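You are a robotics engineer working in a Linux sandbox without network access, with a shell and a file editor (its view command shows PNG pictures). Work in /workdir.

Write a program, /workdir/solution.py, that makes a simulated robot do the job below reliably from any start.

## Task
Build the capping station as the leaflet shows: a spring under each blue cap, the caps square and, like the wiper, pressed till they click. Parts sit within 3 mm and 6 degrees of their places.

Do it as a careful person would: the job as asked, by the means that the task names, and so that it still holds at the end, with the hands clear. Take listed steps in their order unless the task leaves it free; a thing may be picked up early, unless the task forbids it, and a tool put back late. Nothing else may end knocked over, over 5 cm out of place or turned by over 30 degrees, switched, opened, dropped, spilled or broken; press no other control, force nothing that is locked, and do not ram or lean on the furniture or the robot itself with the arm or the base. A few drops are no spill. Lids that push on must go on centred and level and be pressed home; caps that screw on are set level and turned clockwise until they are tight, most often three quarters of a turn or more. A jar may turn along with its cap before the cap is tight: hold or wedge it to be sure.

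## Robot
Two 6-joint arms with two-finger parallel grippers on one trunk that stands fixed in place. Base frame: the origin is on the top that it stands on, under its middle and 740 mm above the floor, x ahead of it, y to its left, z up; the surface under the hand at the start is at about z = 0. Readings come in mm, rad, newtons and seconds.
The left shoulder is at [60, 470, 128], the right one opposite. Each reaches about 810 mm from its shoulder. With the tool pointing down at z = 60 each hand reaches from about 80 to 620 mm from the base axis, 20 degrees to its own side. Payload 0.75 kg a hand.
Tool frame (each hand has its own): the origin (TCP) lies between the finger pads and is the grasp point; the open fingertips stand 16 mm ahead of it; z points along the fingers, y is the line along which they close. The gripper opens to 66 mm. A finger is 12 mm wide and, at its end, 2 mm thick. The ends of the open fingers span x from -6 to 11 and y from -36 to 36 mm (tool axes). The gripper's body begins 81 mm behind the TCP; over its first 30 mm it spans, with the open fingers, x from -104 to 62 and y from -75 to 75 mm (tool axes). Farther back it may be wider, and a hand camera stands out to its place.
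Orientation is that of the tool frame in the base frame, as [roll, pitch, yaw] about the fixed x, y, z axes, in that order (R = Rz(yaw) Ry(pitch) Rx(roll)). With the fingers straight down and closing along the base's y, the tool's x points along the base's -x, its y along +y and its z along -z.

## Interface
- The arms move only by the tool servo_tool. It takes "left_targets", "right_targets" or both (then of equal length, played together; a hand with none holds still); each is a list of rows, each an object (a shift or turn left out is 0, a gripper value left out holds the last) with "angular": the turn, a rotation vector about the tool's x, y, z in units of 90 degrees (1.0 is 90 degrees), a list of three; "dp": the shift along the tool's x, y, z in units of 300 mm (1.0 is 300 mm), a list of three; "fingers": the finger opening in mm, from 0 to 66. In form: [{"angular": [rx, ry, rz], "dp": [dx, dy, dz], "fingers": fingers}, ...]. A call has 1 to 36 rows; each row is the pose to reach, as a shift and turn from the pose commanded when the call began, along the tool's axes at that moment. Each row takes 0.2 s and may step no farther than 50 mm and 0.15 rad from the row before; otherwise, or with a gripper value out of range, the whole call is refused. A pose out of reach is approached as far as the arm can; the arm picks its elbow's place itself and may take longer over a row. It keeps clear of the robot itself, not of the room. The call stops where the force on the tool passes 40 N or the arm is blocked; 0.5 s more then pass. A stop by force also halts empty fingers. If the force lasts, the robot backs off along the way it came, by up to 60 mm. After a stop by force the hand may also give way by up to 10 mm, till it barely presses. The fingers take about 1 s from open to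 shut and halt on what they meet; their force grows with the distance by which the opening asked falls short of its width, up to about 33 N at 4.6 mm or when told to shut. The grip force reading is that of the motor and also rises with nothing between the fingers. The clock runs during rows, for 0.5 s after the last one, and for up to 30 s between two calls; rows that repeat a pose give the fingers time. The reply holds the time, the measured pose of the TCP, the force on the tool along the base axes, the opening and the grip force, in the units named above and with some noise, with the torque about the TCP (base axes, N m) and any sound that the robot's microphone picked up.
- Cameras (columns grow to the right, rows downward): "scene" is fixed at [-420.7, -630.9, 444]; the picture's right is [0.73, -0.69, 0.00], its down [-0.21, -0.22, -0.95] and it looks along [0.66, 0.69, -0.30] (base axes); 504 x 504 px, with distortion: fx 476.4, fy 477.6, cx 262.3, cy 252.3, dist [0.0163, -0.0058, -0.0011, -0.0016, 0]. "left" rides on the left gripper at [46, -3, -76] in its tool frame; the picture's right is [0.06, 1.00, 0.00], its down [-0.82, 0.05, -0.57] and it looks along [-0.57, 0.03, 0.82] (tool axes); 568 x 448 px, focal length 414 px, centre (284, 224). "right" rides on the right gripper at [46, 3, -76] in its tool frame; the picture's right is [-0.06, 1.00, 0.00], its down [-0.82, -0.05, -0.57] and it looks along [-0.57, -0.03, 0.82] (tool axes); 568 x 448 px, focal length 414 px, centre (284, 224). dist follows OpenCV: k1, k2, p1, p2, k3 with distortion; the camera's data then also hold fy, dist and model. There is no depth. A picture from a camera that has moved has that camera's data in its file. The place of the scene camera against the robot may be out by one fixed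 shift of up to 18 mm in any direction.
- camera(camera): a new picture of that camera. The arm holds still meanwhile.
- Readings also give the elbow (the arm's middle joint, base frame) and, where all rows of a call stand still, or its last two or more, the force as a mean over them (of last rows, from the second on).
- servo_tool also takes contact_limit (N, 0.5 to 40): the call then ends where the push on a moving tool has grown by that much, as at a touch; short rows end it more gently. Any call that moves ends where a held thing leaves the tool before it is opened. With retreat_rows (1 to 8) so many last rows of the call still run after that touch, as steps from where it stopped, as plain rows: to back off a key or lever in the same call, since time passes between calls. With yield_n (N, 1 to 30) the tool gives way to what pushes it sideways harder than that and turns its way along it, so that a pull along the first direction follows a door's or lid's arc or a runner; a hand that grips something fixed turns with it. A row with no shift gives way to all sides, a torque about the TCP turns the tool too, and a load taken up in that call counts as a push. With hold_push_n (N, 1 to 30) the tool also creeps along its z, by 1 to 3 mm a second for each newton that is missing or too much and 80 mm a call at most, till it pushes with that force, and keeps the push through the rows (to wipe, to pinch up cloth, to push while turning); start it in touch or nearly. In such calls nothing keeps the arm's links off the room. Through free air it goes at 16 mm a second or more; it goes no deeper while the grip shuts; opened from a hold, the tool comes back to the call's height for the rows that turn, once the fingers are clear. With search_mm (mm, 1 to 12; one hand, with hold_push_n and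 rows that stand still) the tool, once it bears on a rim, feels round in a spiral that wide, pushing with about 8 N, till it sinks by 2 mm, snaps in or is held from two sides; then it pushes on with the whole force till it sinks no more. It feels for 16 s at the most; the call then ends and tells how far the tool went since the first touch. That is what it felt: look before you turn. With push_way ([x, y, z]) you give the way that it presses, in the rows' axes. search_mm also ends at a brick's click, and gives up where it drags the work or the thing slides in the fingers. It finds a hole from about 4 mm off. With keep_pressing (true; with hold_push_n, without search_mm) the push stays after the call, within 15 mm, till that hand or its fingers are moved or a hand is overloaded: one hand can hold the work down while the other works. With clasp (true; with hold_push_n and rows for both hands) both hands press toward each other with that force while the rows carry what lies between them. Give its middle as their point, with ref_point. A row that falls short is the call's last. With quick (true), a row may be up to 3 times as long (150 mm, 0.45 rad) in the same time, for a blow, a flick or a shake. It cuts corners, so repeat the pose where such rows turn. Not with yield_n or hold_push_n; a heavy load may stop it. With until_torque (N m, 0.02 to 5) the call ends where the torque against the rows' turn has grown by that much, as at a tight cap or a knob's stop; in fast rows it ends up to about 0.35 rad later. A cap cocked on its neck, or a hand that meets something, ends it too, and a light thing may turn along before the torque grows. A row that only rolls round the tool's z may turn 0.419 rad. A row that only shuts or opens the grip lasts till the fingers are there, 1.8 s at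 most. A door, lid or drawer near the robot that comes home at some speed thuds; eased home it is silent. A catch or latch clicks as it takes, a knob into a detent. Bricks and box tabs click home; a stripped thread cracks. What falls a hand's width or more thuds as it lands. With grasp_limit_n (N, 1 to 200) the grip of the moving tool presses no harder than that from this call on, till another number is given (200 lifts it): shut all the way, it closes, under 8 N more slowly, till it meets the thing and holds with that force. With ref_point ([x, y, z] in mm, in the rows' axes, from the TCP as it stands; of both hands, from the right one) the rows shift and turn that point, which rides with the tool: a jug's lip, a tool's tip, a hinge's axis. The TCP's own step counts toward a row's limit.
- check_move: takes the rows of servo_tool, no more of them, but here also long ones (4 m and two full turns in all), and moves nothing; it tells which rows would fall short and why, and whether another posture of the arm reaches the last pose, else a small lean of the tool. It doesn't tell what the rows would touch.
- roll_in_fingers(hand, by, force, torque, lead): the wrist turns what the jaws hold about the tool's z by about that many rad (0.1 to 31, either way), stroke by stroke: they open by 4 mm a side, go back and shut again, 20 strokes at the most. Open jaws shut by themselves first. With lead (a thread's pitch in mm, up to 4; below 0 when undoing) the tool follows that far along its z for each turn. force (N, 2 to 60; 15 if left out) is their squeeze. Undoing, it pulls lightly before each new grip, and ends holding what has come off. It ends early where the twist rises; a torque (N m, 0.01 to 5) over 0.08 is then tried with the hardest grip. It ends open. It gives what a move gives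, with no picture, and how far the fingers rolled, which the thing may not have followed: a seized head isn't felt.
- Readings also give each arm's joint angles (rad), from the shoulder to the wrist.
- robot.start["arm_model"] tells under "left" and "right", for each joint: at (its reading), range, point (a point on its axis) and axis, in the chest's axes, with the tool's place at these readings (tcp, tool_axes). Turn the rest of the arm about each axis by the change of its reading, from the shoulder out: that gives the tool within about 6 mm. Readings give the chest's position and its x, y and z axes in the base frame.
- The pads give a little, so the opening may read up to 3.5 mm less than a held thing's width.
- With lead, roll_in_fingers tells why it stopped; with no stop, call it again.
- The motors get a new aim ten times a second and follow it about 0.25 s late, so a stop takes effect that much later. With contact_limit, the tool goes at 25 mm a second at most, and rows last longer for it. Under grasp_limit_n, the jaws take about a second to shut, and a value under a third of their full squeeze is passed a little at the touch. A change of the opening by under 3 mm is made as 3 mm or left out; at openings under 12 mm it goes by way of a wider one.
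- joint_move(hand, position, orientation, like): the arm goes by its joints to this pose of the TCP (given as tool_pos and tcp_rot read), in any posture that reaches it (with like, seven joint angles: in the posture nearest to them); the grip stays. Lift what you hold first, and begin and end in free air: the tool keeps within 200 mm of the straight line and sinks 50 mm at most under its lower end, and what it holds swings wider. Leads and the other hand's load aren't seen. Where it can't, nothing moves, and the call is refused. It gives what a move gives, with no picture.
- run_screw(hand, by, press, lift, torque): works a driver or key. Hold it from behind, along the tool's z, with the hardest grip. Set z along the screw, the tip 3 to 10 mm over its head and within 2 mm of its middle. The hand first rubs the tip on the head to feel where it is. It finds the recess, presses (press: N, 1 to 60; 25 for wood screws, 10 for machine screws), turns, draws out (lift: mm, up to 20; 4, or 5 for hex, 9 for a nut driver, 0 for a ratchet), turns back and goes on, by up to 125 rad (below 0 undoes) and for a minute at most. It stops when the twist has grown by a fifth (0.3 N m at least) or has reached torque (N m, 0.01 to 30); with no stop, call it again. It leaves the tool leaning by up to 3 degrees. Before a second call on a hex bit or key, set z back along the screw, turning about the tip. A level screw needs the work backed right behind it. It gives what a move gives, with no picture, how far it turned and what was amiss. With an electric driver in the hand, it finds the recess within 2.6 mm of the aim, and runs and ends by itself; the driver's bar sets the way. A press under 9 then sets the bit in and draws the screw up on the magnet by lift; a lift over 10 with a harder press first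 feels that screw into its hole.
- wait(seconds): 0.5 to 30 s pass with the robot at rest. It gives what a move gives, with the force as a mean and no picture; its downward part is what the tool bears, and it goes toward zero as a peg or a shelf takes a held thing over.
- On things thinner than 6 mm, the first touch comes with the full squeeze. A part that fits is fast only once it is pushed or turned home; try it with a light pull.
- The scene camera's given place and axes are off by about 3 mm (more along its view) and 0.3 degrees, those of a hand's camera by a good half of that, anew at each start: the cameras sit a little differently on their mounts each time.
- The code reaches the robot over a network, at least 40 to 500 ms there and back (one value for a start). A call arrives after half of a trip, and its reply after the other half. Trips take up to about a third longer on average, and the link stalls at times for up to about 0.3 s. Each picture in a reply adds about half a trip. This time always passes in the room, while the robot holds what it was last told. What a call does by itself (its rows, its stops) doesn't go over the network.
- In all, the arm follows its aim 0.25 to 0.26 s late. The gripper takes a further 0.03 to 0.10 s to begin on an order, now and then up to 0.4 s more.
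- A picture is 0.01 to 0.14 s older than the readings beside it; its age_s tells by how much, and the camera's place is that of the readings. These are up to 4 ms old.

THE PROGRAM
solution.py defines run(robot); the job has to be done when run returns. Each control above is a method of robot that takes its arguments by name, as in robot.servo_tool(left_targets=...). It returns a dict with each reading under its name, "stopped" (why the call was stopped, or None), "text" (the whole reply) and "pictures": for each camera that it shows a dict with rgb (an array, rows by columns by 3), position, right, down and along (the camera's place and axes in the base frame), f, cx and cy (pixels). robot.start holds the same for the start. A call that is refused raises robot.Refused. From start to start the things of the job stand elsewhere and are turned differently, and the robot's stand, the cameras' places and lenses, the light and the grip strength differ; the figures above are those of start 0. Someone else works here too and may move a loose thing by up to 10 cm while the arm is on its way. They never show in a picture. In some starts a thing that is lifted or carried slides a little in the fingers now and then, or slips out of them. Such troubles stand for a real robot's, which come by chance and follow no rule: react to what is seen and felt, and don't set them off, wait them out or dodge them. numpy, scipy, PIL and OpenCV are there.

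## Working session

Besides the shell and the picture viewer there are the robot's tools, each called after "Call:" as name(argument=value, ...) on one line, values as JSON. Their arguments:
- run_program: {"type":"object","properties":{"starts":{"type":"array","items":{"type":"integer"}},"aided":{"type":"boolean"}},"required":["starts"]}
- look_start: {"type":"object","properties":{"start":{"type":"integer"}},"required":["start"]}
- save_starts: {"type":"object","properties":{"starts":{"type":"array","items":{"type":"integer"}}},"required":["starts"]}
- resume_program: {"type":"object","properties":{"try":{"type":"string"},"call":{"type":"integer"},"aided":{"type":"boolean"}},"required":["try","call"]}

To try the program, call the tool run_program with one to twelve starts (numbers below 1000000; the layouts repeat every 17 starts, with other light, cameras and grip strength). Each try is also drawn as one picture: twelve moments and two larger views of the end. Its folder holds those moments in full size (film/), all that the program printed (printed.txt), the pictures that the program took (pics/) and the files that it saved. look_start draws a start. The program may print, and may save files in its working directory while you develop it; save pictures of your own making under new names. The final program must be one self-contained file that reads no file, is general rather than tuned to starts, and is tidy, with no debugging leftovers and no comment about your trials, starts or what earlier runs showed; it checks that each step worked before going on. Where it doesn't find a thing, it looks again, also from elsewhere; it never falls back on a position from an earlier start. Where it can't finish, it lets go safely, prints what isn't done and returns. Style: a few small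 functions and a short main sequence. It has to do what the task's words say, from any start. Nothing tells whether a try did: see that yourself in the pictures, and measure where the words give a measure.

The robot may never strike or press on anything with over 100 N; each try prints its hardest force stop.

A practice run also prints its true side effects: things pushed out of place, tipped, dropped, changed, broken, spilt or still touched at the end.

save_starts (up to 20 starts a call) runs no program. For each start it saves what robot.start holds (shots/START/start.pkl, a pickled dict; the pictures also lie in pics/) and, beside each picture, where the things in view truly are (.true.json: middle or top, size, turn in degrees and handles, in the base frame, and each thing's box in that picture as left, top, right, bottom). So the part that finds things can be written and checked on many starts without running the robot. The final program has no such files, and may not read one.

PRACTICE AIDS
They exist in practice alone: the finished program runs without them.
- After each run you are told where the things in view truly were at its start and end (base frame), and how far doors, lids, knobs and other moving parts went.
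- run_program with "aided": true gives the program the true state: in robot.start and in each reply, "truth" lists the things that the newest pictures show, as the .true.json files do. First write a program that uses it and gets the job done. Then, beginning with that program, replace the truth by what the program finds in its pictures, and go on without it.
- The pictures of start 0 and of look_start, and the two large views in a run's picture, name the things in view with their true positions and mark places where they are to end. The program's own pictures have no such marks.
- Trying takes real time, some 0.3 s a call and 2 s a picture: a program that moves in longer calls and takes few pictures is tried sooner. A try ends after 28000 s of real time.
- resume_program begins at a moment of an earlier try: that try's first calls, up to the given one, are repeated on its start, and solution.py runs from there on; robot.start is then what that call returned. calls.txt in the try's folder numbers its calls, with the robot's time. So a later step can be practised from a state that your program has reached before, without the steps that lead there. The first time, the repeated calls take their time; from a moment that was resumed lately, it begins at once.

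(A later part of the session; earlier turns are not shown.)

```bash
cd /workdir; cat src/a_geom.py src/b_shapes.py src/c_parts.py src/d_vision.py
```

```text
"""Builds the capping station with two arms, guided by their hand cameras. Units: mm, rad, N."""
import collections
import contextlib
import functools
import itertools

import cv2
import numpy as np
from scipy.optimize import least_squares
from scipy.spatial.transform import Rotation


class Trouble(Exception):
    """A step did not work out, but may at another try."""


class Stuck(Exception):
    """The job cannot go on."""


# ---------------------------------------------------------------- poses (4 x 4 matrices)

def pose(shift=(0, 0, 0), turn=(0, 0, 0)):
    """The pose with this origin and this rotation vector."""
    m = np.eye(4)
    m[:3, :3] = cv2.Rodrigues(np.array(turn, float))[0]
    m[:3, 3] = shift
    return m


def shift(x=0.0, y=0.0, z=0.0):
    return pose((x, y, z))


def about_x(angle):
    return pose(turn=(angle, 0, 0))


def about_y(angle):
    return pose(turn=(0, angle, 0))


def about_z(angle):
    return pose(turn=(0, 0, angle))


def inv(m):
    out = np.eye(4)
    out[:3, :3] = m[:3, :3].T
    out[:3, 3] = -m[:3, 3] @ m[:3, :3]
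    return out


def apply(m, points):
    return np.asarray(points) @ m[:3, :3].T + m[:3, 3]


def twist(m):
    """Shift and rotation vector of a pose, as six numbers."""
    return np.r_[m[:3, 3], Rotation.from_matrix(m[:3, :3]).as_rotvec()]


def untwist(v):
    return pose(v[:3], v[3:])


def yaw_of(m):
    return np.arctan2(m[1, 0], m[0, 0])


norm = np.linalg.norm
deg = np.radians
DOWN = about_y(np.pi)


# ---------------------------------------------------------------- shapes

def prism(outline, low, high, edges="", solid=True, radius=None):
    """An upright prism. Edges that show in pictures: t top, b bottom, s sides, c coils (in a side view)."""
    return dict(outline=np.array(outline, float), low=low, high=high, edges=edges, solid=solid, radius=radius, colour=None)


def box(size, low, high, at=(0, 0), edges="tbs", solid=True):
    return prism(np.array([(1, 1), (-1, 1), (-1, -1), (1, -1)]) * size / 2 + at, low, high, edges, solid)


def rod(radius, low, high, at=(0, 0), edges="tbs", solid=True):
    angles = np.arange(16) * np.pi / 8
    return prism(1.013 * radius * np.c_[np.cos(angles), np.sin(angles)] + at, low, high, edges, solid, radius)


def teeth(count, root, tip, high):
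    angles = (np.arange(count)[:, None] + (-0.36, -0.13, 0.13, 0.36)).ravel() * 2 * np.pi / count
    radii = np.tile((root, tip, tip, root), count)
    return prism(np.c_[radii * np.cos(angles), radii * np.sin(angles)], 0, high, "t", False)


def frame(size, wall, low, high, at=(0, 0), outer="tbs", inner="tb"):
    """Four walls round an opening."""
    (sx, sy), (x, y) = size, at
    prisms = [box(size, low, high, at, outer, False),
              box((sx - 2 * wall, sy - 2 * wall), low, high, at, inner, False)]
    for side in (1, -1):
        prisms.append(box((wall, sy), low, high, (x + side * (sx - wall) / 2, y), ""))
        prisms.append(box((sx, wall), low, high, (x, y + side * (sy - wall) / 2), ""))
    return prisms


def along(a, b, step):
    count = max(1, int(norm(np.subtract(b, a)) / step + 0.4))
    return a + np.outer((np.arange(count) + 0.5) / count, np.subtract(b, a))


class Shape:
    """A thing made of upright prisms: edges to find in pictures, and solids that hide and obstruct."""

    def __init__(self, prisms, step=2.0):
        self.prisms, self.step = prisms, step
        self.lines, self.solids, self.balls, corners = [], [], [], []
        for p in prisms:
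            bottom, top = (np.c_[p["outline"], np.full(len(p["outline"]), p[k])] for k in ("low", "high"))
            corners += [bottom, top]
            for key, ring in (("b", bottom), ("t", top)):
                if key in p["edges"]:
                    self.lines += zip(ring, np.roll(ring, -1, 0))
            if "s" in p["edges"] and not p["radius"]:
                self.lines += zip(bottom, top)
            if p["solid"]:
                out = np.cross(np.roll(top, -1, 0) - top, (0, 0, 1))
                out /= norm(out, axis=1, keepdims=True)
                self.solids.append(np.vstack([np.c_[out, -(out * top).sum(1)],
                                              (0, 0, 1, -p["high"]), (0, 0, -1, p["low"])]))
                middle = (bottom + top).mean(0) / 2
                self.balls.append((middle, norm(top - middle, axis=1).max()))
        self.corners = np.vstack(corners)
        self.middle = (self.corners.min(0) + self.corners.max(0)) / 2
        self.size = np.ptp(self.corners, axis=0)
        self.points, self.ways = self.sample(self.lines)

    def sample(self, lines):
        rows = [np.r_[p, (b - a) / norm(b - a)] for a, b in lines for p in along(a, b, self.step)]
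        return np.hsplit(np.reshape(rows, (-1, 6)), 2)

    def edges(self, eye):
        """Points on the edges, and on the outlines of round prisms as seen from the eye."""
        lines = []
        for p in self.prisms:
            middle = p["outline"].mean(0)
            dx, dy = eye[:2] - middle
            if "c" in p["edges"] and abs(eye[2] - p["high"] / 2) < 0.7 * np.hypot(dx, dy):
                for z in np.linspace(p["low"], p["high"], 6)[1:-1]:
                    ring = np.c_[p["outline"], np.full(len(p["outline"]), z)]
                    lines += zip(ring, np.roll(ring, -1, 0))
            if p["radius"] and "s" in p["edges"] and np.hypot(dx, dy) > 1.5 * p["radius"]:
                for side in (1, -1):
                    angle = np.arctan2(dy, dx) + side * np.arccos(p["radius"] / np.hypot(dx, dy))
                    foot = middle + p["radius"] * np.array([np.cos(angle), np.sin(angle)])
                    lines.append((np.r_[foot, p["low"]], np.r_[foot, p["high"]]))
        points, ways = self.sample(lines)
        return np.vstack([self.points, points]), np.vstack([self.ways, ways])

    def hides(self, points, eye, margin):
        """Whether the solids, grown by the margin, stand between each point and the eye."""
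        hidden, rays = np.zeros(len(points), bool), (points - eye) / norm(points - eye, axis=1, keepdims=True)
        for planes, (middle, radius) in zip(self.solids, self.balls):
            near = (rays @ (middle - eye)) ** 2 > norm(middle - eye) ** 2 - (radius + 2 * abs(margin)) ** 2
            if near.any():
                rate = (eye - points[near]) @ planes[:, :3].T
                cross = (margin - points[near] @ planes[:, :3].T - planes[:, 3]) / np.where(abs(rate) < 1e-9, 1e-9, rate)
                hidden[near] |= np.where(rate < 0, cross, 0).max(1) < np.where(rate > -1e-9, cross, 1).min(1)
        return hidden

    def distance(self, points):
        return np.min([(points @ s[:, :3].T + s[:, 3]).max(1) for s in self.solids], axis=0)


class Thing:
    """A shape at a place in the room."""

    def __init__(self, shape, place):
        self.shape, self.pose = shape, place

    @property
    def middle(self):
        return apply(self.pose, self.shape.middle)

    def hides(self, points, eye, margin):
        into = inv(self.pose)
        return self.shape.hides(apply(into, points), apply(into, eye), margin)

    def distance(self, points):
        """How far the points are from it; a lower bound for those that are far away."""
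        local = apply(inv(self.pose), np.reshape(points, (-1, 3)))
        gaps = (abs(local - self.shape.middle) - self.shape.size / 2).max(1)
        near = gaps < 40
        if near.any():
            gaps[near] = self.shape.distance(local[near])
        return gaps


# ---------------------------------------------------------------- the station and its parts
# The plate's frame: x away from the label, y toward the tray, z up from the table.

PLATE = Shape([
    box((127.5, 255.4), 0, 5.3, edges="t"), box((98.5, 223.4), 5.3, 10),
    box((10.2, 80.3), 5.3, 5.6, (-56.8, 55), "t"),                                          # label
    *frame((63, 47), 3.1, 10, 28.5, (8, 82)), *frame((47, 19), 3.2, 10, 18.8, (8, 38)),    # tray, slot
    *[rod(7, 10, 18.3, (12, y)) for y in (9, -97)], *[rod(3, 18.3, 36.2, (12, y)) for y in (9, -97)],
    rod(3, 10, 28.1, (-28, -44)), rod(11, 10, 16, (-30, -74.5), ""),                        # gear pin, idler
    rod(12.3, 17.6, 33.4, (-35, -90.6)), box((7.2, 7.2), 10, 32, (-35, -106.8), "s"),       # motor
    *[rod(3.4, 5.3, 7.4, (x, y), "t") for x in (55.2, -55.2) for y in (120, -120)],         # screws
    *[box((7.5, 1.5), 10, 13.1, (45.8, y), "t") for y in range(-92, 49, 20)]], 3.0)        # ribs

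PEGS = (36, 12, -12, -36)
LEAFLET_WIDTH, LEAFLET_SECTION = 420, [(0, 0), (194, 0), (141, 265)]

# Colours, as the least and the greatest redness, blueness and lightness. Steel is told by its glints instead.
ORANGE, RED = ((0.28, -9, -0.85), (9, -0.42, 9)), ((0.5, -0.42, -9), (9, 9, 9))
TEAL, BLUE = ((-9, -9, -9), (-0.4, 0.15, 9)), ((-9, 0.28, -9), (-0.1, 9, 9))
WHITE, STEEL = ((-0.08, -0.14, 0.12), (0.1, 0.04, 9)), None
POSTURES = np.eye(4), about_y(np.pi / 2), about_x(np.pi / 2), about_y(np.pi)  # upright, on a side, upturned


class Kind:
    """A sort of part. Its own frame lies under its middle, and along the plate's once it is seated."""

    def __init__(self, name, colour, shape, widths, height=0, depth=0,
                 postures=4, round_=False, clicks=False, squeeze=200):
        self.name, self.colour, self.shape, self.postures = name, colour, shape, POSTURES[:postures]
        self.round, self.clicks, self.squeeze = round_, clicks, squeeze
        self.widths = widths    # the width between the fingers, for each of its axes that they may close along
        self.height = height    # where the fingers hold it
        self.depth = depth      # how far it slides down onto its seat
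        self.turns = [about_z(a) for a in np.arange(0, 2 * np.pi, np.pi / (12 if round_ else 1))]

    def upright(self, rise):
        """Whether it stands about right when its z axis rises so much. Some parts are alike at both ends."""
        return (rise if len(self.postures) == 4 else abs(rise)) > 0.5


GEAR = Kind("gear", ORANGE, Shape([teeth(20, 16.1, 18.1, 7), rod(17.5, 0, 7, edges=""), rod(7.5, 7, 22),
                                   rod(3.15, 0, 22, edges="t", solid=False)]), dict(y=15), 15.5, 19, round_=True)
PAD = Kind("pad", WHITE, Shape([box((55.9, 39.9), 0, 32.4)]), dict(x=56, y=40, z=32), 26.5, 18.5, postures=3, squeeze=6)
FUNNEL = Kind("funnel", TEAL, Shape([box((63.2, 47.3), 0, 18.2), *frame((44, 28), 3.17, 18.2, 29.1, inner="t")]),
              dict(y=47, z=29), 10, 14.5)
WIPER = Kind("wiper", RED, Shape([box((39.7, 11.8), -0.3, 20.6),
                                  *[box((33.8, 2.6), 20.6, 31, (0, y), "b") for y in (3, -3)],
                                  *[box((33.8, 0.1), 31, 32.2, (0, y), "t", False) for y in (3, -3)]], 1.5),
             dict(x=40, y=12), 17.5, 9, clicks=True)
SLED = Kind("sled", WHITE, Shape([box((40, 124), 0.4, 11.6), *[rod(3.35, 0, 11.6, (0, y), "t", False) for y in (53, -53)],
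                                  *[rod(3.45, 11.6, 32.9, (0, y), "bs") for y in PEGS],
                                  *[rod(2.2, 32.9, 33.9, (0, y), "t") for y in PEGS]]), dict(x=40), 8, 18.5)
SPRING = Kind("spring", STEEL, Shape([rod(5.55, 1.2, 14.8, edges="tbsc"), rod(4.45, 1.2, 14.8, edges="t", solid=False),
                                      rod(6, 0, 15.4, edges="", solid=False)], 1.2),
              dict(y=12, z=15), 9.5, 22, postures=2, round_=True)
CAP = Kind("cap", BLUE, Shape([box((27.6, 17.6), 0, 12), rod(3.5, 0, 12, edges="b", solid=False),
                               *frame((24.5, 14.5), 2.17, 12, 16.7, inner="b")], 1.5),
           dict(x=28, y=18, z=17), 8, 7, clicks=True)
STRIP = Kind("peg strip", ORANGE, Shape([box((36, 180), 0, 10),
                                         *[rod(3, 10, 15.5, (0, y), "ts") for y in (67.5, 22.5, -22.5, -67.5)]], 3.0),
             {}, postures=1)
KINDS = GEAR, STRIP, PAD, FUNNEL, WIPER, SLED, CAP, SPRING
COLOURS = ORANGE, WHITE, TEAL, RED, BLUE, STEEL

# The leaflet's steps: each part, and its seat on the plate.
STEPS = [(GEAR, shift(-28, -44, 10)), (PAD, shift(8, 82, 10)), (FUNNEL, shift(8, 82, 29.7)), (WIPER, shift(8, 38, 10)),
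         (SLED, shift(12, -44, 18.7)), *[(SPRING, shift(12, y - 44, 30.5)) for y in PEGS],
         *[(CAP, shift(12, y - 44, 45.7)) for y in PEGS]]


class Part(Thing):
    def __init__(self, kind, place):
        super().__init__(kind.shape, place)
        self.kind, self.grip = kind, None  # the grip is its pose in the frame of the tool that holds it

    def outline(self):
        """Points on it in the tool frame."""
        return apply(self.grip, np.vstack([self.shape.points[::5], self.shape.corners[::3]]))

    def squeezed(self, opening):
        """Its shape between the fingers: the foam pad gives way to them."""
        if self.kind is not PAD:
            return self.shape
        size = np.where(abs(self.grip[1, :3]) > 0.7, opening, self.shape.size)
        return Shape([box(size[:2], 0, size[2])])


def rested(shape, place, floor=0.0):
    """The nearest pose in which the shape rests flat on a level floor."""
    axis = abs(place[2, :3]).argmax()
    up, middle = place[:3, axis] * np.sign(place[2, axis]), shape.middle
    pivot = np.cross(up, (0, 0, 1))
    level = pose(turn=pivot * np.arcsin(norm(pivot)) / (norm(pivot) + 1e-9)) @ place
    level = pose(apply(place, middle) - apply(level, middle)) @ level
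    return shift(z=floor - apply(level, shape.corners)[:, 2].min()) @ level


def joined(station, part):
    """The station with this upright part built in."""
    place = inv(station.pose) @ part.pose
    prisms = [dict(p, outline=p["outline"] @ place[:2, :2].T + place[:2, 3], colour=part.kind.colour,
                   low=p["low"] + place[2, 3], high=p["high"] + place[2, 3]) for p in part.shape.prisms]
    return Thing(Shape(station.shape.prisms + prisms, 2.5), station.pose)


# ---------------------------------------------------------------- fitting shapes to pictures

FOCUS, CENTRE, PICTURE = 414.1, np.array([283.5, 223.5]), np.array([568, 448])
BORDER = 60
TABLE_COLOUR = np.array([0.175, -0.25])  # log(red / green) and log(blue / green) under white light
# A finger's outline in the tool frame, less half the opening: outer edge, tip, inner edge.
FINGER = np.array([(23.8, 29.5, -55.5), (8.41, 0.55, 17.28), (-1.67, 0.24, 16.52), (-34.3, 8.5, -82.7)])


def project(points):
    return points[..., :2] / np.maximum(points[..., 2:], 1.0) * FOCUS + CENTRE


def finger_outlines(opening):
    return [(FINGER + (0, opening / 2, 0)) * (1, side, 1) for side in (1, -1)]


def derived(method):
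    """A property that is kept for the last few views only, to save memory."""
    return property(functools.lru_cache(4)(method))


class View:
    """A picture from a hand's camera, with the joint readings at which it was taken."""

    def __init__(self, arm, rgb):
        self.arm, self.rgb, self.joints, self.opening = arm, rgb, arm.joints, arm.opening
        fingers = np.zeros(rgb.shape[:2], np.uint8)
        for outline in finger_outlines(self.opening):
            cv2.fillPoly(fingers, [project(apply(inv(arm.mount), outline)).round().astype(np.int32)], 1)
        self.free = cv2.dilate(fingers, np.ones((9, 9))) == 0

    @property
    def tool(self):
        return self.arm.tool(self.joints)

    @property
    def camera(self):
        return self.tool @ self.arm.mount

    @derived
    def image(self):
        return cv2.GaussianBlur(np.sqrt(self.rgb.astype(np.float32) + 8), (0, 0), 0.7)

    @derived
    def strengths(self):
        """The strength of edges at each pixel, for eight directions of their normal, with a wide border."""
        gx, gy = (cv2.Sobel(self.image, -1, *axis, scale=1 / 8) for axis in ((1, 0), (0, 1)))
        slopes = np.array([norm(gx * np.cos(a) + gy * np.sin(a), axis=2) for a in np.arange(8) * np.pi / 8], np.float32)
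        strengths = slopes / (slopes + 0.6) * slopes / (slopes.max(0) + 1e-6)
        maps = [np.where(self.free, cv2.dilate(s, np.ones((2, 2))), 0.25) for s in strengths]
        return np.pad(maps, ((0, 0), (BORDER, BORDER), (BORDER, BORDER)), constant_values=0.25).astype(np.float16)

    @property
    def logs(self):
        return np.log(cv2.GaussianBlur(self.rgb.astype(np.float32), (0, 0), 1.0) + 6).transpose(2, 0, 1)

    def table_tint(self):
        r, g, b = self.logs
        tan = self.free & (r - b > 0.28) & (r - b < 0.8) & (r > g) & (g > 3.5)
        return np.c_[(r - g)[tan], (b - g)[tan]][::50]

    @derived
    def colours(self):
        """Redness and blueness (0 for grey), lightness (0 for the table's), and where the table shows."""
        r, g, b = self.logs
        red, blue = r - g - self.arm.tint[0], b - g - self.arm.tint[1]
        table = self.free & (np.hypot(red - TABLE_COLOUR[0], blue - TABLE_COLOUR[1]) < 0.13)
        return red, blue, g - (np.percentile(g[table], 70) if table.sum() > 500 else 4.8), table

    def pixels(self, points):
        return project(apply(inv(self.camera), points))

    def shows(self, pixels):
        inside = ((pixels > 4) & (pixels < PICTURE - 5)).all(1)
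        column, row = np.where(inside[:, None], pixels, 0).round().astype(int).T
        return inside & self.free[row, column]

    def ground(self, pixels, height=0.0):
        """Where the rays of these pixels meet a level plane."""
        camera, pixels = self.camera, np.reshape(pixels, (-1, 2))
        rays = np.c_[(pixels - CENTRE) / FOCUS, np.ones(len(pixels))] @ camera[:3, :3].T
        return camera[:3, 3] + rays * (height - camera[2, 3]) / np.minimum(rays[:, 2:], -0.05)


def visible_edges(view, shape, place, others):
    """The shape's edge points that show in the view, their pixels and the edges' normals there."""
    camera = view.camera
    seen = inv(camera) @ place
    eye = inv(seen)[:3, 3]
    points, ways = shape.edges(eye)
    local = apply(seen, points)
    pixels = project(local)
    run = project(apply(seen, points + 0.1 * ways)) - pixels
    length = norm(run, axis=1)
    keep = (local[:, 2] > 20) & view.shows(pixels) & (length * local[:, 2] > 0.025 * FOCUS)
    keep[keep] = ~shape.hides(points[keep], eye, -0.25)
    for other in others:
        keep[keep] = ~other.hides(apply(place, points[keep]), camera[:3, 3], 0.7)
    return points[keep], pixels[keep], run[keep, ::-1] * (1, -1) / length[keep, None]


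def edge_peaks(image, pixels, normals, reach):
    """Offsets and strengths (0 to 1) of the picture's edges along each normal."""
    offsets = np.arange(-reach - 1, reach + 1.01, 0.5)
    profile = 0
    for aside in (-1.5, 0, 1.5):
        grid = (pixels + aside * normals[:, ::-1] * (1, -1))[:, None] + offsets[:, None] * normals[:, None]
        profile = profile + cv2.remap(image, grid.astype(np.float32), None, cv2.INTER_LINEAR,
                                      borderMode=cv2.BORDER_REPLICATE).reshape(len(pixels), len(offsets), -1)
    slope = norm(profile[:, 4:] - profile[:, :-4], axis=2) / 6
    before, here, after = slope[:, :-2], slope[:, 1:-1], slope[:, 2:]
    peak = (here >= before) & (here > after) & (here > 0.15)
    finer = 0.25 * (before - after) / np.minimum(before - 2 * here + after, -1e-6)
    return offsets[3:-3] + finer.clip(-0.5, 0.5), np.where(peak, here / (here + 0.6), 0)


def edge_terms(seen, points, pixels, normals, offsets, strengths, blur):
    """For each edge point: its slope against the pose, its miss in pixels, and its weight."""
    local = apply(seen, points)
    misses = offsets - ((project(local) - pixels) * normals).sum(1, keepdims=True)
    weights = strengths * np.exp(-0.5 * (misses / blur) ** 2)
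    best = np.arange(len(points)), weights.argmax(1)
    pull = np.c_[normals, -(normals * local[:, :2]).sum(1) / local[:, 2]] * FOCUS / local[:, 2:] @ seen[:3, :3]
    return np.c_[pull, np.cross(points, pull)], misses[best], weights[best]


def fit(shape, guess, views, spread, reaches=(12, 6, 3), others=()):
    """Moves a shape onto its edges in the views. Gives its pose and the share of edges that match.

    The spread tells how far the guess may be off: six numbers, as a twist in the shape's frame.
    """
    place, prior = guess, np.diag(1 / np.square(spread))
    for reach in reaches:
        found = []
        for view in views:
            points, pixels, normals = visible_edges(view, shape, place, others)
            if len(points) >= 8:
                found.append((inv(view.camera), points, pixels, normals,
                              *edge_peaks(view.image, pixels, normals, reach)))
        if not found:
            return place, 0.0
        for blur in np.geomspace(reach / 2, max(reach / 6, 0.7), 5):
            terms = [edge_terms(into @ place, *rest, blur) for into, *rest in found]
            slopes, misses, weights = (np.concatenate(t) for t in zip(*terms))
            weighted = slopes.T * weights / (1 + blur ** 2)
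            step = np.linalg.solve(weighted @ slopes + prior, weighted @ misses - prior @ twist(inv(guess) @ place))
            place = place @ untwist(step)
    return place, np.mean((abs(misses) < 1) & (weights > 0))


def search(shape, guesses, view, reach, others=(), count=3):
    """Slides each guess over the table by up to so many pixels. Gives those that meet the most edges."""
    results = []
    for guess in guesses:
        points, pixels, normals = visible_edges(view, shape, guess, others)
        if len(points) < 15:
            continue
        total = np.zeros((2 * reach + 1, 2 * reach + 1), np.float32)
        bins = np.round(np.arctan2(normals[:, 1], normals[:, 0]) * 8 / np.pi).astype(int) % 8
        for k, (column, row) in zip(bins, np.ceil(pixels).astype(int) + BORDER - reach):
            total += view.strengths[k, row:row + len(total), column:column + len(total)]
        row, column = np.unravel_index(total.argmax(), total.shape)
        middle = apply(guess, points.mean(0))
        moved = view.ground(view.pixels(middle) + (column - reach, row - reach), middle[2])[0]
        results.append(((total.max() - 0.25 * len(points)) / len(points) ** 0.75, pose(moved - middle) @ guess))
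    return [place for _, place in sorted(results, key=lambda r: -r[0])[:count]]


def locate(shape, guesses, views, reach, spread, others=()):
    """The best fit that a search in any of the views leads to, and its share of matching edges."""
    best = guesses[0], 0.0
    for _ in range(1 + (shape.size[1] > 3 * shape.size[0])):  # a long shape fits nearly as well when slid along itself
        best = max([best] + [fit(shape, guess, views, spread, (5, 3), others)
                             for view in views for guess in search(shape, guesses, view, reach, others)],
                   key=lambda found: found[1])
        guesses = [best[0] @ shift(y=y) for y in range(-60, 61, 12)]
    return best


def blobs(mask, smallest, joined=5):
    """The outlines of the mask's patches, largest first."""
    mask = cv2.morphologyEx(mask.astype(np.uint8), cv2.MORPH_OPEN, np.ones((2, 2)))
    mask = cv2.morphologyEx(mask, cv2.MORPH_CLOSE, cv2.getStructuringElement(cv2.MORPH_ELLIPSE, (joined, joined)))
    outlines = cv2.findContours(mask, cv2.RETR_EXTERNAL, cv2.CHAIN_APPROX_NONE)[0]
    return [o[:, 0] for o in sorted(outlines, key=cv2.contourArea, reverse=True) if cv2.contourArea(o) >= smallest]


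def footprint(points):
    """Pose (x along the short side), width and length of the least rectangle round the points."""
    middle, (a, b), angle = cv2.minAreaRect(points[:, :2].astype(np.float32))
    return pose((*middle, 0), (0, 0, deg(angle + 90 * (a > b)))), min(a, b), max(a, b)
```

```bash
cd /workdir; cat src/e_arm0.py src/e_arm1.py src/f_calib.py src/g_room.py
```

```text
# ---------------------------------------------------------------- the arms

UPPER_ARM, ELBOW_SET, FOREARM, HAND = 300.0, 59.5, 300.0, 199.8
JOINT_LOW = np.array([-3.0, -1.7, 0.42, -2.0, 0.2, -2.97])
JOINT_HIGH = np.array([3.0, 1.15, 3.0, 2.0, 2.14, 2.97])


def reading(reply, hand):
    return pose(reply[hand + "_tool_pos"], Rotation.from_euler("xyz", reply[hand + "_tcp_rot"]).as_rotvec())


class Kinematics:
    """An arm's geometry, with the errors of its base, its joint readings and its camera's mount."""

    def __init__(self, start, hand):
        self.hand, self.side = hand, 1 if hand == "left" else -1
        self.shoulder = np.array([60.0, 470.0 * self.side, 128.0])
        self.base, self.offsets = np.eye(4), np.zeros(6)
        camera = start["pictures"][hand]
        axes = Rotation.from_matrix(np.transpose([camera[k] for k in ("right", "down", "along")]))
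        self.given_mount = self.mount = inv(reading(start, hand)) @ pose(camera["position"], axes.as_rotvec())

    def elbow(self, q):
        return pose(self.shoulder, (0, 0, q[0])) @ about_y(q[1]) @ pose((ELBOW_SET, 0, UPPER_ARM), (0, q[2], 0))

    def forward(self, q):
        return self.elbow(q) @ pose((0, 0, FOREARM), (0, 0, q[3])) @ about_y(q[4]) @ pose((0, 0, HAND), (0, 0, q[5]))

    def backward(self, tool):
        wrist = tool[:3, 3] - HAND * tool[:3, 2] - self.shoulder
        swing, out, far = np.arctan2(wrist[1], wrist[0]), np.hypot(*wrist[:2]), norm(wrist)
        link = np.hypot(UPPER_ARM, ELBOW_SET)
        upper = np.arctan2(out, wrist[2]) - np.arccos(min(1, (link ** 2 + far ** 2 - FOREARM ** 2) / (2 * link * far)))
        fore = np.arctan2(out - link * np.sin(upper), wrist[2] - link * np.cos(upper))
        lift = upper - np.arctan2(ELBOW_SET, UPPER_ARM)
        r = about_y(-fore) @ about_z(-swing) @ tool
        return np.array([swing, lift, fore - lift, np.arctan2(r[1, 2], r[0, 2]),
                         np.arccos(r[2, 2].clip(-1, 1)), np.arctan2(r[2, 1], -r[2, 0])])

    def tool(self, joints):
        return self.base @ self.forward(joints + self.offsets)

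    def solve(self, tool):
        return self.backward(inv(self.base) @ tool) - self.offsets


SAG = np.array([0, -18, -11.5, 0, 2.5, 0]) / 1000  # by how much each joint's aim has to lead to bear the arm's weight
SLACK = np.array([4.5, 12.5, 8, 3, 3, 5]) / 1000   # how far each joint trails its aim, by friction
STIFFNESS = 260e3                                  # of the shoulder and the elbow, N mm / rad
TO_MM = np.array([1, 1, 1, 100, 100, 100])         # weighs a twist's turn against its shift


class Arm(Kinematics):
    """An arm in motion. Its joints come to rest near their goal if they are given the right aim."""

    def __init__(self, robot, hand):
        super().__init__(robot.start, hand)
        self.robot, self.held, self.clicked, self.tint, self.sag = robot, None, False, np.zeros(2), SAG
        self.read(robot.start)
        self.aim = self.goal = self.joints
        self.adrift = True  # whether the aim may differ from the pose that the robot holds as commanded

    def read(self, reply):
        self.joints = self.backward(reading(reply, self.hand))
        self.opening, self.push = reply[self.hand + "_opening"], reply[self.hand + "_wrist_force"][2]
        self.posture = reply[self.hand + "_joint angles"]
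        self.clicked |= "snap" in str(reply.get("heard"))

    def anchor(self):
        """Makes the aim the commanded pose again, after a move that was cut short."""
        if self.adrift:
            tool = self.forward(self.aim)
            with contextlib.suppress(self.robot.Refused):
                self.read(self.robot.joint_move(hand=self.hand, position=list(tool[:3, 3]), like=self.posture,
                                                orientation=list(Rotation.from_matrix(tool[:3, :3]).as_euler("xyz"))))
                self.adrift = False

    @property
    def now(self):
        return self.tool(self.joints)

    def look(self):
        return View(self, self.robot.camera(camera=self.hand)["pictures"][self.hand]["rgb"])

    def send(self, aims, fingers=None, **options):
        """Gives the joints these aims, one a row."""
        for first in range(0, len(aims), 36):
            batch, base = aims[first:first + 36], inv(self.forward(self.aim))
            steps = [twist(base @ self.forward(aim)) for aim in batch]
            rows = [dict(dp=list(s[:3] / 300), angular=list(s[3:] / (np.pi / 2))) for s in steps]
            if fingers is not None:
                rows[0]["fingers"] = float(fingers)
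            try:
                reply = self.robot.servo_tool(**{self.hand + "_targets": rows}, **options)
            except self.robot.Refused as refusal:
                raise Trouble(f"a move was refused: {refusal}") from refusal
            self.read(reply)
            if reply["stopped"] or "out of reach" in reply["text"]:
                there = inv(self.forward(self.joints))
                nearest = min([self.aim, *batch], key=lambda aim: norm(twist(there @ self.forward(aim)) * TO_MM))
                self.aim = self.joints if "now the measured" in reply["text"] else nearest
                self.goal, self.adrift = self.joints, True
                raise Trouble((reply["stopped"] or "a pose was out of reach").split(";")[0])
            self.aim = batch[-1]
            if self.held and self.opening < 4:
                raise Trouble(f"the {self.held.part.kind.name} is not between the fingers")

    def aim_for(self, joints, way=0):
        """The aim that takes the joints to these positions if they get there turning this way (1 or -1)."""
        return joints + self.sag + way * SLACK

    def rows(self, start, end, pace):
        """Joint positions from start to end, at most about pace mm apart and gentle at both ends."""
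        a, b = self.forward(start), self.forward(end)
        turn = abs(end - start)[[0, 3, 5]].sum() + abs((end - start)[[1, 2, 4]].sum())
        count = int(1.6 * max(norm(a[:3, 3] - b[:3, 3]) * (1 + 0.1 * abs(end[0] - start[0])) / pace, turn / 0.13)) + 2
        return [start + (end - start) * (1 - np.cos(np.pi * i / count)) / 2 for i in range(1, count + 1)]

    def follow(self, path, fingers=None, pace=40):
        """Goes through free air along these joint positions."""
        self.anchor()
        way = np.clip((path[-1] - ([self.joints] + path)[-2]) / 0.002, -1, 1)
        stops = [self.aim, *map(self.aim_for, path[:-1]), self.aim_for(path[-1], way)]
        self.send([row for a, b in zip(stops, stops[1:]) for row in self.rows(a, b, pace)], fingers)
        self.goal = path[-1]
        self.anchor()

    def glide(self, tool, pace, **options):
        """Goes on along a straight line, slowing down. Joints that have to turn round take up their slack first."""
        start, goal = self.tool(self.goal), self.solve(tool)
        move, way = twist(inv(start) @ tool), np.clip((goal - self.goal) / 0.003, -1, 1)
        shares = np.sin(np.linspace(0, np.pi / 2, int(max(norm(move[:3]) / pace, norm(move[3:]) / 0.02)) + 3))
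        aims = [self.aim_for(self.solve(start @ untwist(move * share)), way) for share in shares]
        self.send(self.rows(self.aim, aims[0], 4 * pace)[1:] + aims[1:], **options)
        self.goal = goal

    def settle(self, tool, onward, point, tolerance):
        """Brings a point of the tool to rest exactly, with the slack taken up for going on to a second pose."""
        self.goal = self.solve(tool)
        way = np.where(self.solve(onward) - self.goal < -0.002, -1, 1)
        for attempt in range(5):
            aim, back = self.aim_for(self.goal, way), self.aim_for(self.goal, -way) - way * (0.4 * SLACK + 0.003)
            self.send(self.rows(self.aim, back, 10) + list(np.linspace(back, aim, 5)))
            miss = apply(self.now, point) - apply(tool, point)
            print("    settle", miss, (self.joints - self.goal) * 1000, (self.sag - SAG) * 1000)
            if norm(miss * (1, 1, 0.3)) < tolerance * (1 + 0.15 * attempt):
                return
            self.sag = (self.sag + 0.4 * (self.goal - self.joints)).clip(SAG - 0.008, SAG + 0.008)

    def reach(self, tool, point):
        """Glides to a pose close by, makes up for a point of the tool ending too high or too low, and relaxes."""
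        self.glide(tool, 1.8, contact_limit=15)
        for _ in range(3):
            miss = apply(self.now - tool, point)[2]
            if miss < -1.5 or miss > 1.5 and self.push < 3.5:
                self.glide(shift(z=-miss.clip(-2, 3)) @ self.tool(self.goal), 1)
        self.relax()

    def stir(self, radius):
        """Circles the fingertips about their place with the wrist, widening out and closing in again."""
        self.send([self.aim + radius / HAND * np.sin(angle / 6) * np.array([0, 0, 0, np.cos(angle), np.sin(angle), 0])
                   for angle in np.linspace(0, 6 * np.pi, 25)[1:]])

    def press(self, point, force):
        """Bears straight down on what a point of the tool rests on, and eases off: sounds are heard only in a call."""
        spot = self.joints + self.offsets
        levers = np.array([apply(self.forward(spot) - self.forward(spot + 1e-4 * axis), point)[2] / 1e-4
                           for axis in np.eye(6)])
        aim = self.aim_for(self.joints, np.clip(levers / 200, -1, 1)) + levers * force / STIFFNESS
        self.send([*np.linspace(self.aim, aim, 5)[1:], aim, aim, aim, *np.linspace(aim, self.aim_for(self.joints), 4)[1:]])

    def relax(self):
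        """Stops pushing on anything."""
        self.send(self.rows(self.aim, self.aim_for(self.joints), 5))
        self.goal = self.joints

    def rise(self, height):
        self.glide(shift(z=height) @ self.tool(self.goal), 3.5)

    def fingers(self, opening, squeeze=200):
        self.send([self.aim], opening, grasp_limit_n=squeeze)


# ---------------------------------------------------------------- calibration on the plate

def fit_mount(arm, views):
    """Finds how the camera sits on its mount from where the fingers appear."""
    fingers = Shape([box((1, 1), 0, 1, edges="", solid=False)])
    fingers.points, fingers.ways = fingers.sample(
        [line for f in finger_outlines(arm.opening)
         for line in ((0.5 * (f[0] + f[1]), f[1]), (f[1], f[2]), (f[2], 0.5 * (f[2] + f[3])))])
    shifts = []
    for view in views:
        free, view.free = view.free, np.ones_like(view.free)
        found, _ = fit(fingers, view.tool, [view], (1.5, 1.2, 1.8, 0.003, 0.003, 0.003), (24, 12, 6, 3))
        shifts.append(twist(inv(found) @ view.tool))
        view.free = free
    arm.given_mount = arm.mount = untwist(np.median(shifts, axis=0)) @ arm.mount


def find_plate(view):
    """The plate's pose and the share of its edges that match, from a view that may be degrees off."""
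    red, blue, light, _ = view.colours
    best = None, 0.0
    for outline in blobs(view.free & (blue - red > -0.12) & (light > -1.7) & (light < 0.5), 9000)[:2]:
        place, width, length = footprint(view.ground(outline, 5))
        if not (100 < width < 190 and 170 < length < 340):
            continue
        for turn, dx, dy in itertools.product((0, np.pi), (-7, 7), {-9, 9, (length - 255) / 2, (255 - length) / 2}):
            found = fit(PLATE, place @ pose((dx, dy, 0), (0, 0, turn)), [view], (12, 12, 15, 0.07, 0.07, 0.07), (24, 12, 6, 3))
            best = max(best, found, key=lambda f: f[1])
            if best[1] > 0.72:
                return best
    return best


class Calibration:
    """Finds the plate's pose and the arms' errors that explain all sightings of the plate."""

    SPREAD = np.array([(0.02, 0.01, 0.008, 0.06, 0.03, 0.05),     # joint offsets
                       (0.5, 0.7, 0.7, 0.003, 0.003, 0.003),      # camera mount
                       (5.0, 3.0, 1.5, 0.003, 0.005, 0.002)])     # base
    NOISE = np.array([0.4, 0.4, 0.4, 0.003, 0.003, 0.003])

    def __init__(self, arms):
        self.arms, self.sightings, self.values, self.plate = arms, [], None, None

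    def add(self, view, plate):
        if self.values is None:
            self.values = np.r_[plate[0, 3], plate[1, 3], 100 * yaw_of(plate), np.zeros(2 * self.SPREAD.size)]
        self.sightings.append((view.arm, view.joints, inv(plate) @ view.camera))

    def misses(self, values):
        self.plate = pose((values[0], values[1], 0), (0, 0, values[2] / 100))
        for arm, (offsets, mount, base) in zip(self.arms, values[3:].reshape(2, 3, 6) * self.SPREAD):
            arm.offsets, arm.mount = offsets, arm.given_mount @ untwist(mount)
            arm.base = pose(arm.shoulder) @ untwist(base) @ pose(-arm.shoulder)
        return np.concatenate([values[3:]] + [twist(camera @ inv(arm.tool(joints) @ arm.mount) @ self.plate) / self.NOISE
                                              for arm, joints, camera in self.sightings])

    def solve(self):
        self.values = least_squares(self.misses, self.values, loss="soft_l1", f_scale=2, max_nfev=25, ftol=1e-4).x
        self.misses(self.values)


# ---------------------------------------------------------------- keeping clear of things

# Sections of a finger: z, least and greatest x, and inner and outer y beyond half the opening.
FINGER_SECTIONS = [(17.3, -2, 8.5, 0, 1.5), (11, -4, 10, 0.3, 3.5), (5, -6, 11, 0.5, 5.5), (-2, -8, 13, 1, 8),
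                   (-10, -11, 15, 2, 12), (-20, -17, 17.5, 3, 17), (-35, -27, 27, 3, 26), (-53, -22, 22, 3, 28)]
# Rail, camera, bracket and wrist, as boxes in the tool frame.
HAND_BOXES = [((-36, 26), (-76, 76), (-104, -71)), ((40, 63), (-12, 12), (-94, -70)),
              ((-117, -40), (-24, 24), (-136, -94)), ((-40, 30), (-35, 35), (-225, -104))]
GUARD = Shape([rod(100, -128, 55), rod(82, 55, 105)])  # round each shoulder: the robot lets no hand in here
READY = np.array([0, -0.17, 1.67, 0, 1.64, 0])  # a raised posture, good for swinging round
# Ways to leave a place: straight up by so much, and then such a share of the way to the raised posture.
EXITS = [(0, 0), (30, 0), (70, 0), (0, 0.15), (30, 0.3), (0, 0.5), (30, 0.6), (0, 1)]


@functools.cache
def hand_points(opening):
    """Points on the hand in the tool frame; the fourth column is the distance that each has to keep."""
    points = [(x, side * (y + opening / 2), z, 0.07 * (17.3 - z))
              for z, x0, x1, *ys in FINGER_SECTIONS for x in np.linspace(x0, x1, 3) for y in ys for side in (1, -1)]
    for spans in HAND_BOXES:
        points += itertools.product(*[np.linspace(a, b, 2 + (b - a) // 40) for a, b in spans], [8])
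    return np.array(points)


class Room:
    """What is known of the table and of the things on it."""

    def __init__(self, arms):
        self.plate, self.sides, self.parts = None, None, []
        self.fixtures = [Thing(Shape([rod(50, 0, 50), rod(46, 50, 82), rod(38, 82, 130)]), np.eye(4)),
                         Thing(Shape([rod(22, 0, 900)]), pose((0, 0, 90), (0, -0.2, 0)))]
        self.fixtures += [Thing(Shape([rod(110, 0, 22), rod(62, 22, 130)]), shift(*arm.shoulder[:2])) for arm in arms]

    def enclose(self, sides, leaflet):
        """Adds the leaflet, the wall behind it and the wall at the table's left side."""
        self.sides = sides
        self.fixtures += [leaflet, Thing(Shape([box((100, 3000), 0, 900)]), shift(leaflet.middle[0] + 150)),
                          Thing(Shape([box((3000, 100), 0, 900)]), shift(0, sides[1] + 45))]

    def near(self, spot, distance, but=None):
        return [thing for thing in self.things(but) if thing.distance(spot)[0] < distance]

    def things(self, but=None):
        return [t for t in [self.plate, *self.fixtures, *self.parts] if t and t is not but]

    def clearance(self, arm, joints, opening, load=None, but=None, floor=0):
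        """The least distance of the arm, and of a load given as points in the tool frame, from everything."""
        points = hand_points(round(opening))
        if load is not None:
            points = np.vstack([points, np.c_[load, np.zeros(len(load))]])
        forearm = apply(arm.elbow(joints + arm.offsets), [(0, 0, 0), (0, 0, 100), (0, 0, 200)])
        spots, keep = np.vstack([apply(arm.tool(joints), points[:, :3]), forearm]), np.r_[points[:, 3], 50, 35, 35]
        gaps = np.min([spots[:, 2] - floor] + [thing.distance(spots) for thing in self.things(but)], axis=0)
        guarded = Thing(GUARD, pose(arm.shoulder)).distance(apply(arm.forward(joints), points[:, :3]))
        return min((gaps - keep).min(), (guarded - points[:, 3]).min())

    def route(self, arm, goal, opening):
        """A way through free air to the goal: up, across and down, as low as is safe above any loose part."""
        part = arm.held and arm.held.part
        measure = functools.partial(self.clearance, arm, opening=max(opening, arm.opening),
                                    load=part and part.outline(), but=part, floor=25)

        def free(a, b, need):
            return all(measure(q) > need for q in np.linspace(a, b, 3 + int(20 * abs(a - b).max())))

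        def exits(q):
            for rise, share in EXITS:
                top = arm.solve(shift(z=rise) @ arm.tool(q))
                high = top + share * (READY - top) * (0, 1, 1, 1, 1, 0)
                if not rise or reachable(top):
                    yield [q] + [top] * (rise > 0) + [high] * (share > 0)

        tight = min(15, measure(arm.joints) - 3, measure(goal) - 3)
        ups, downs = ([way for way in exits(q) if all(free(a, b, tight) for a, b in zip(way, way[1:]))]
                      for q in (arm.joints, goal))
        for need in (15, tight):
            for i, k in sorted(itertools.product(range(len(ups)), range(len(downs))), key=sum):
                if free(ups[i][-1], downs[k][-1], need):
                    return ups[i][1:] + downs[k][::-1]
        raise Trouble(f"no free way for the {arm.hand} arm")


def reachable(joints):
    return bool((joints > JOINT_LOW).all() and (joints < JOINT_HIGH).all())


def gaze(point, heading, tilt, distance):
    """The tool pose at which the point shows clear of the fingers, so far from the camera."""
    return pose(point, (0, 0, heading)) @ about_y(tilt) @ DOWN @ shift(0.33 * distance - 46, 0, 76 - 0.94 * distance)
```

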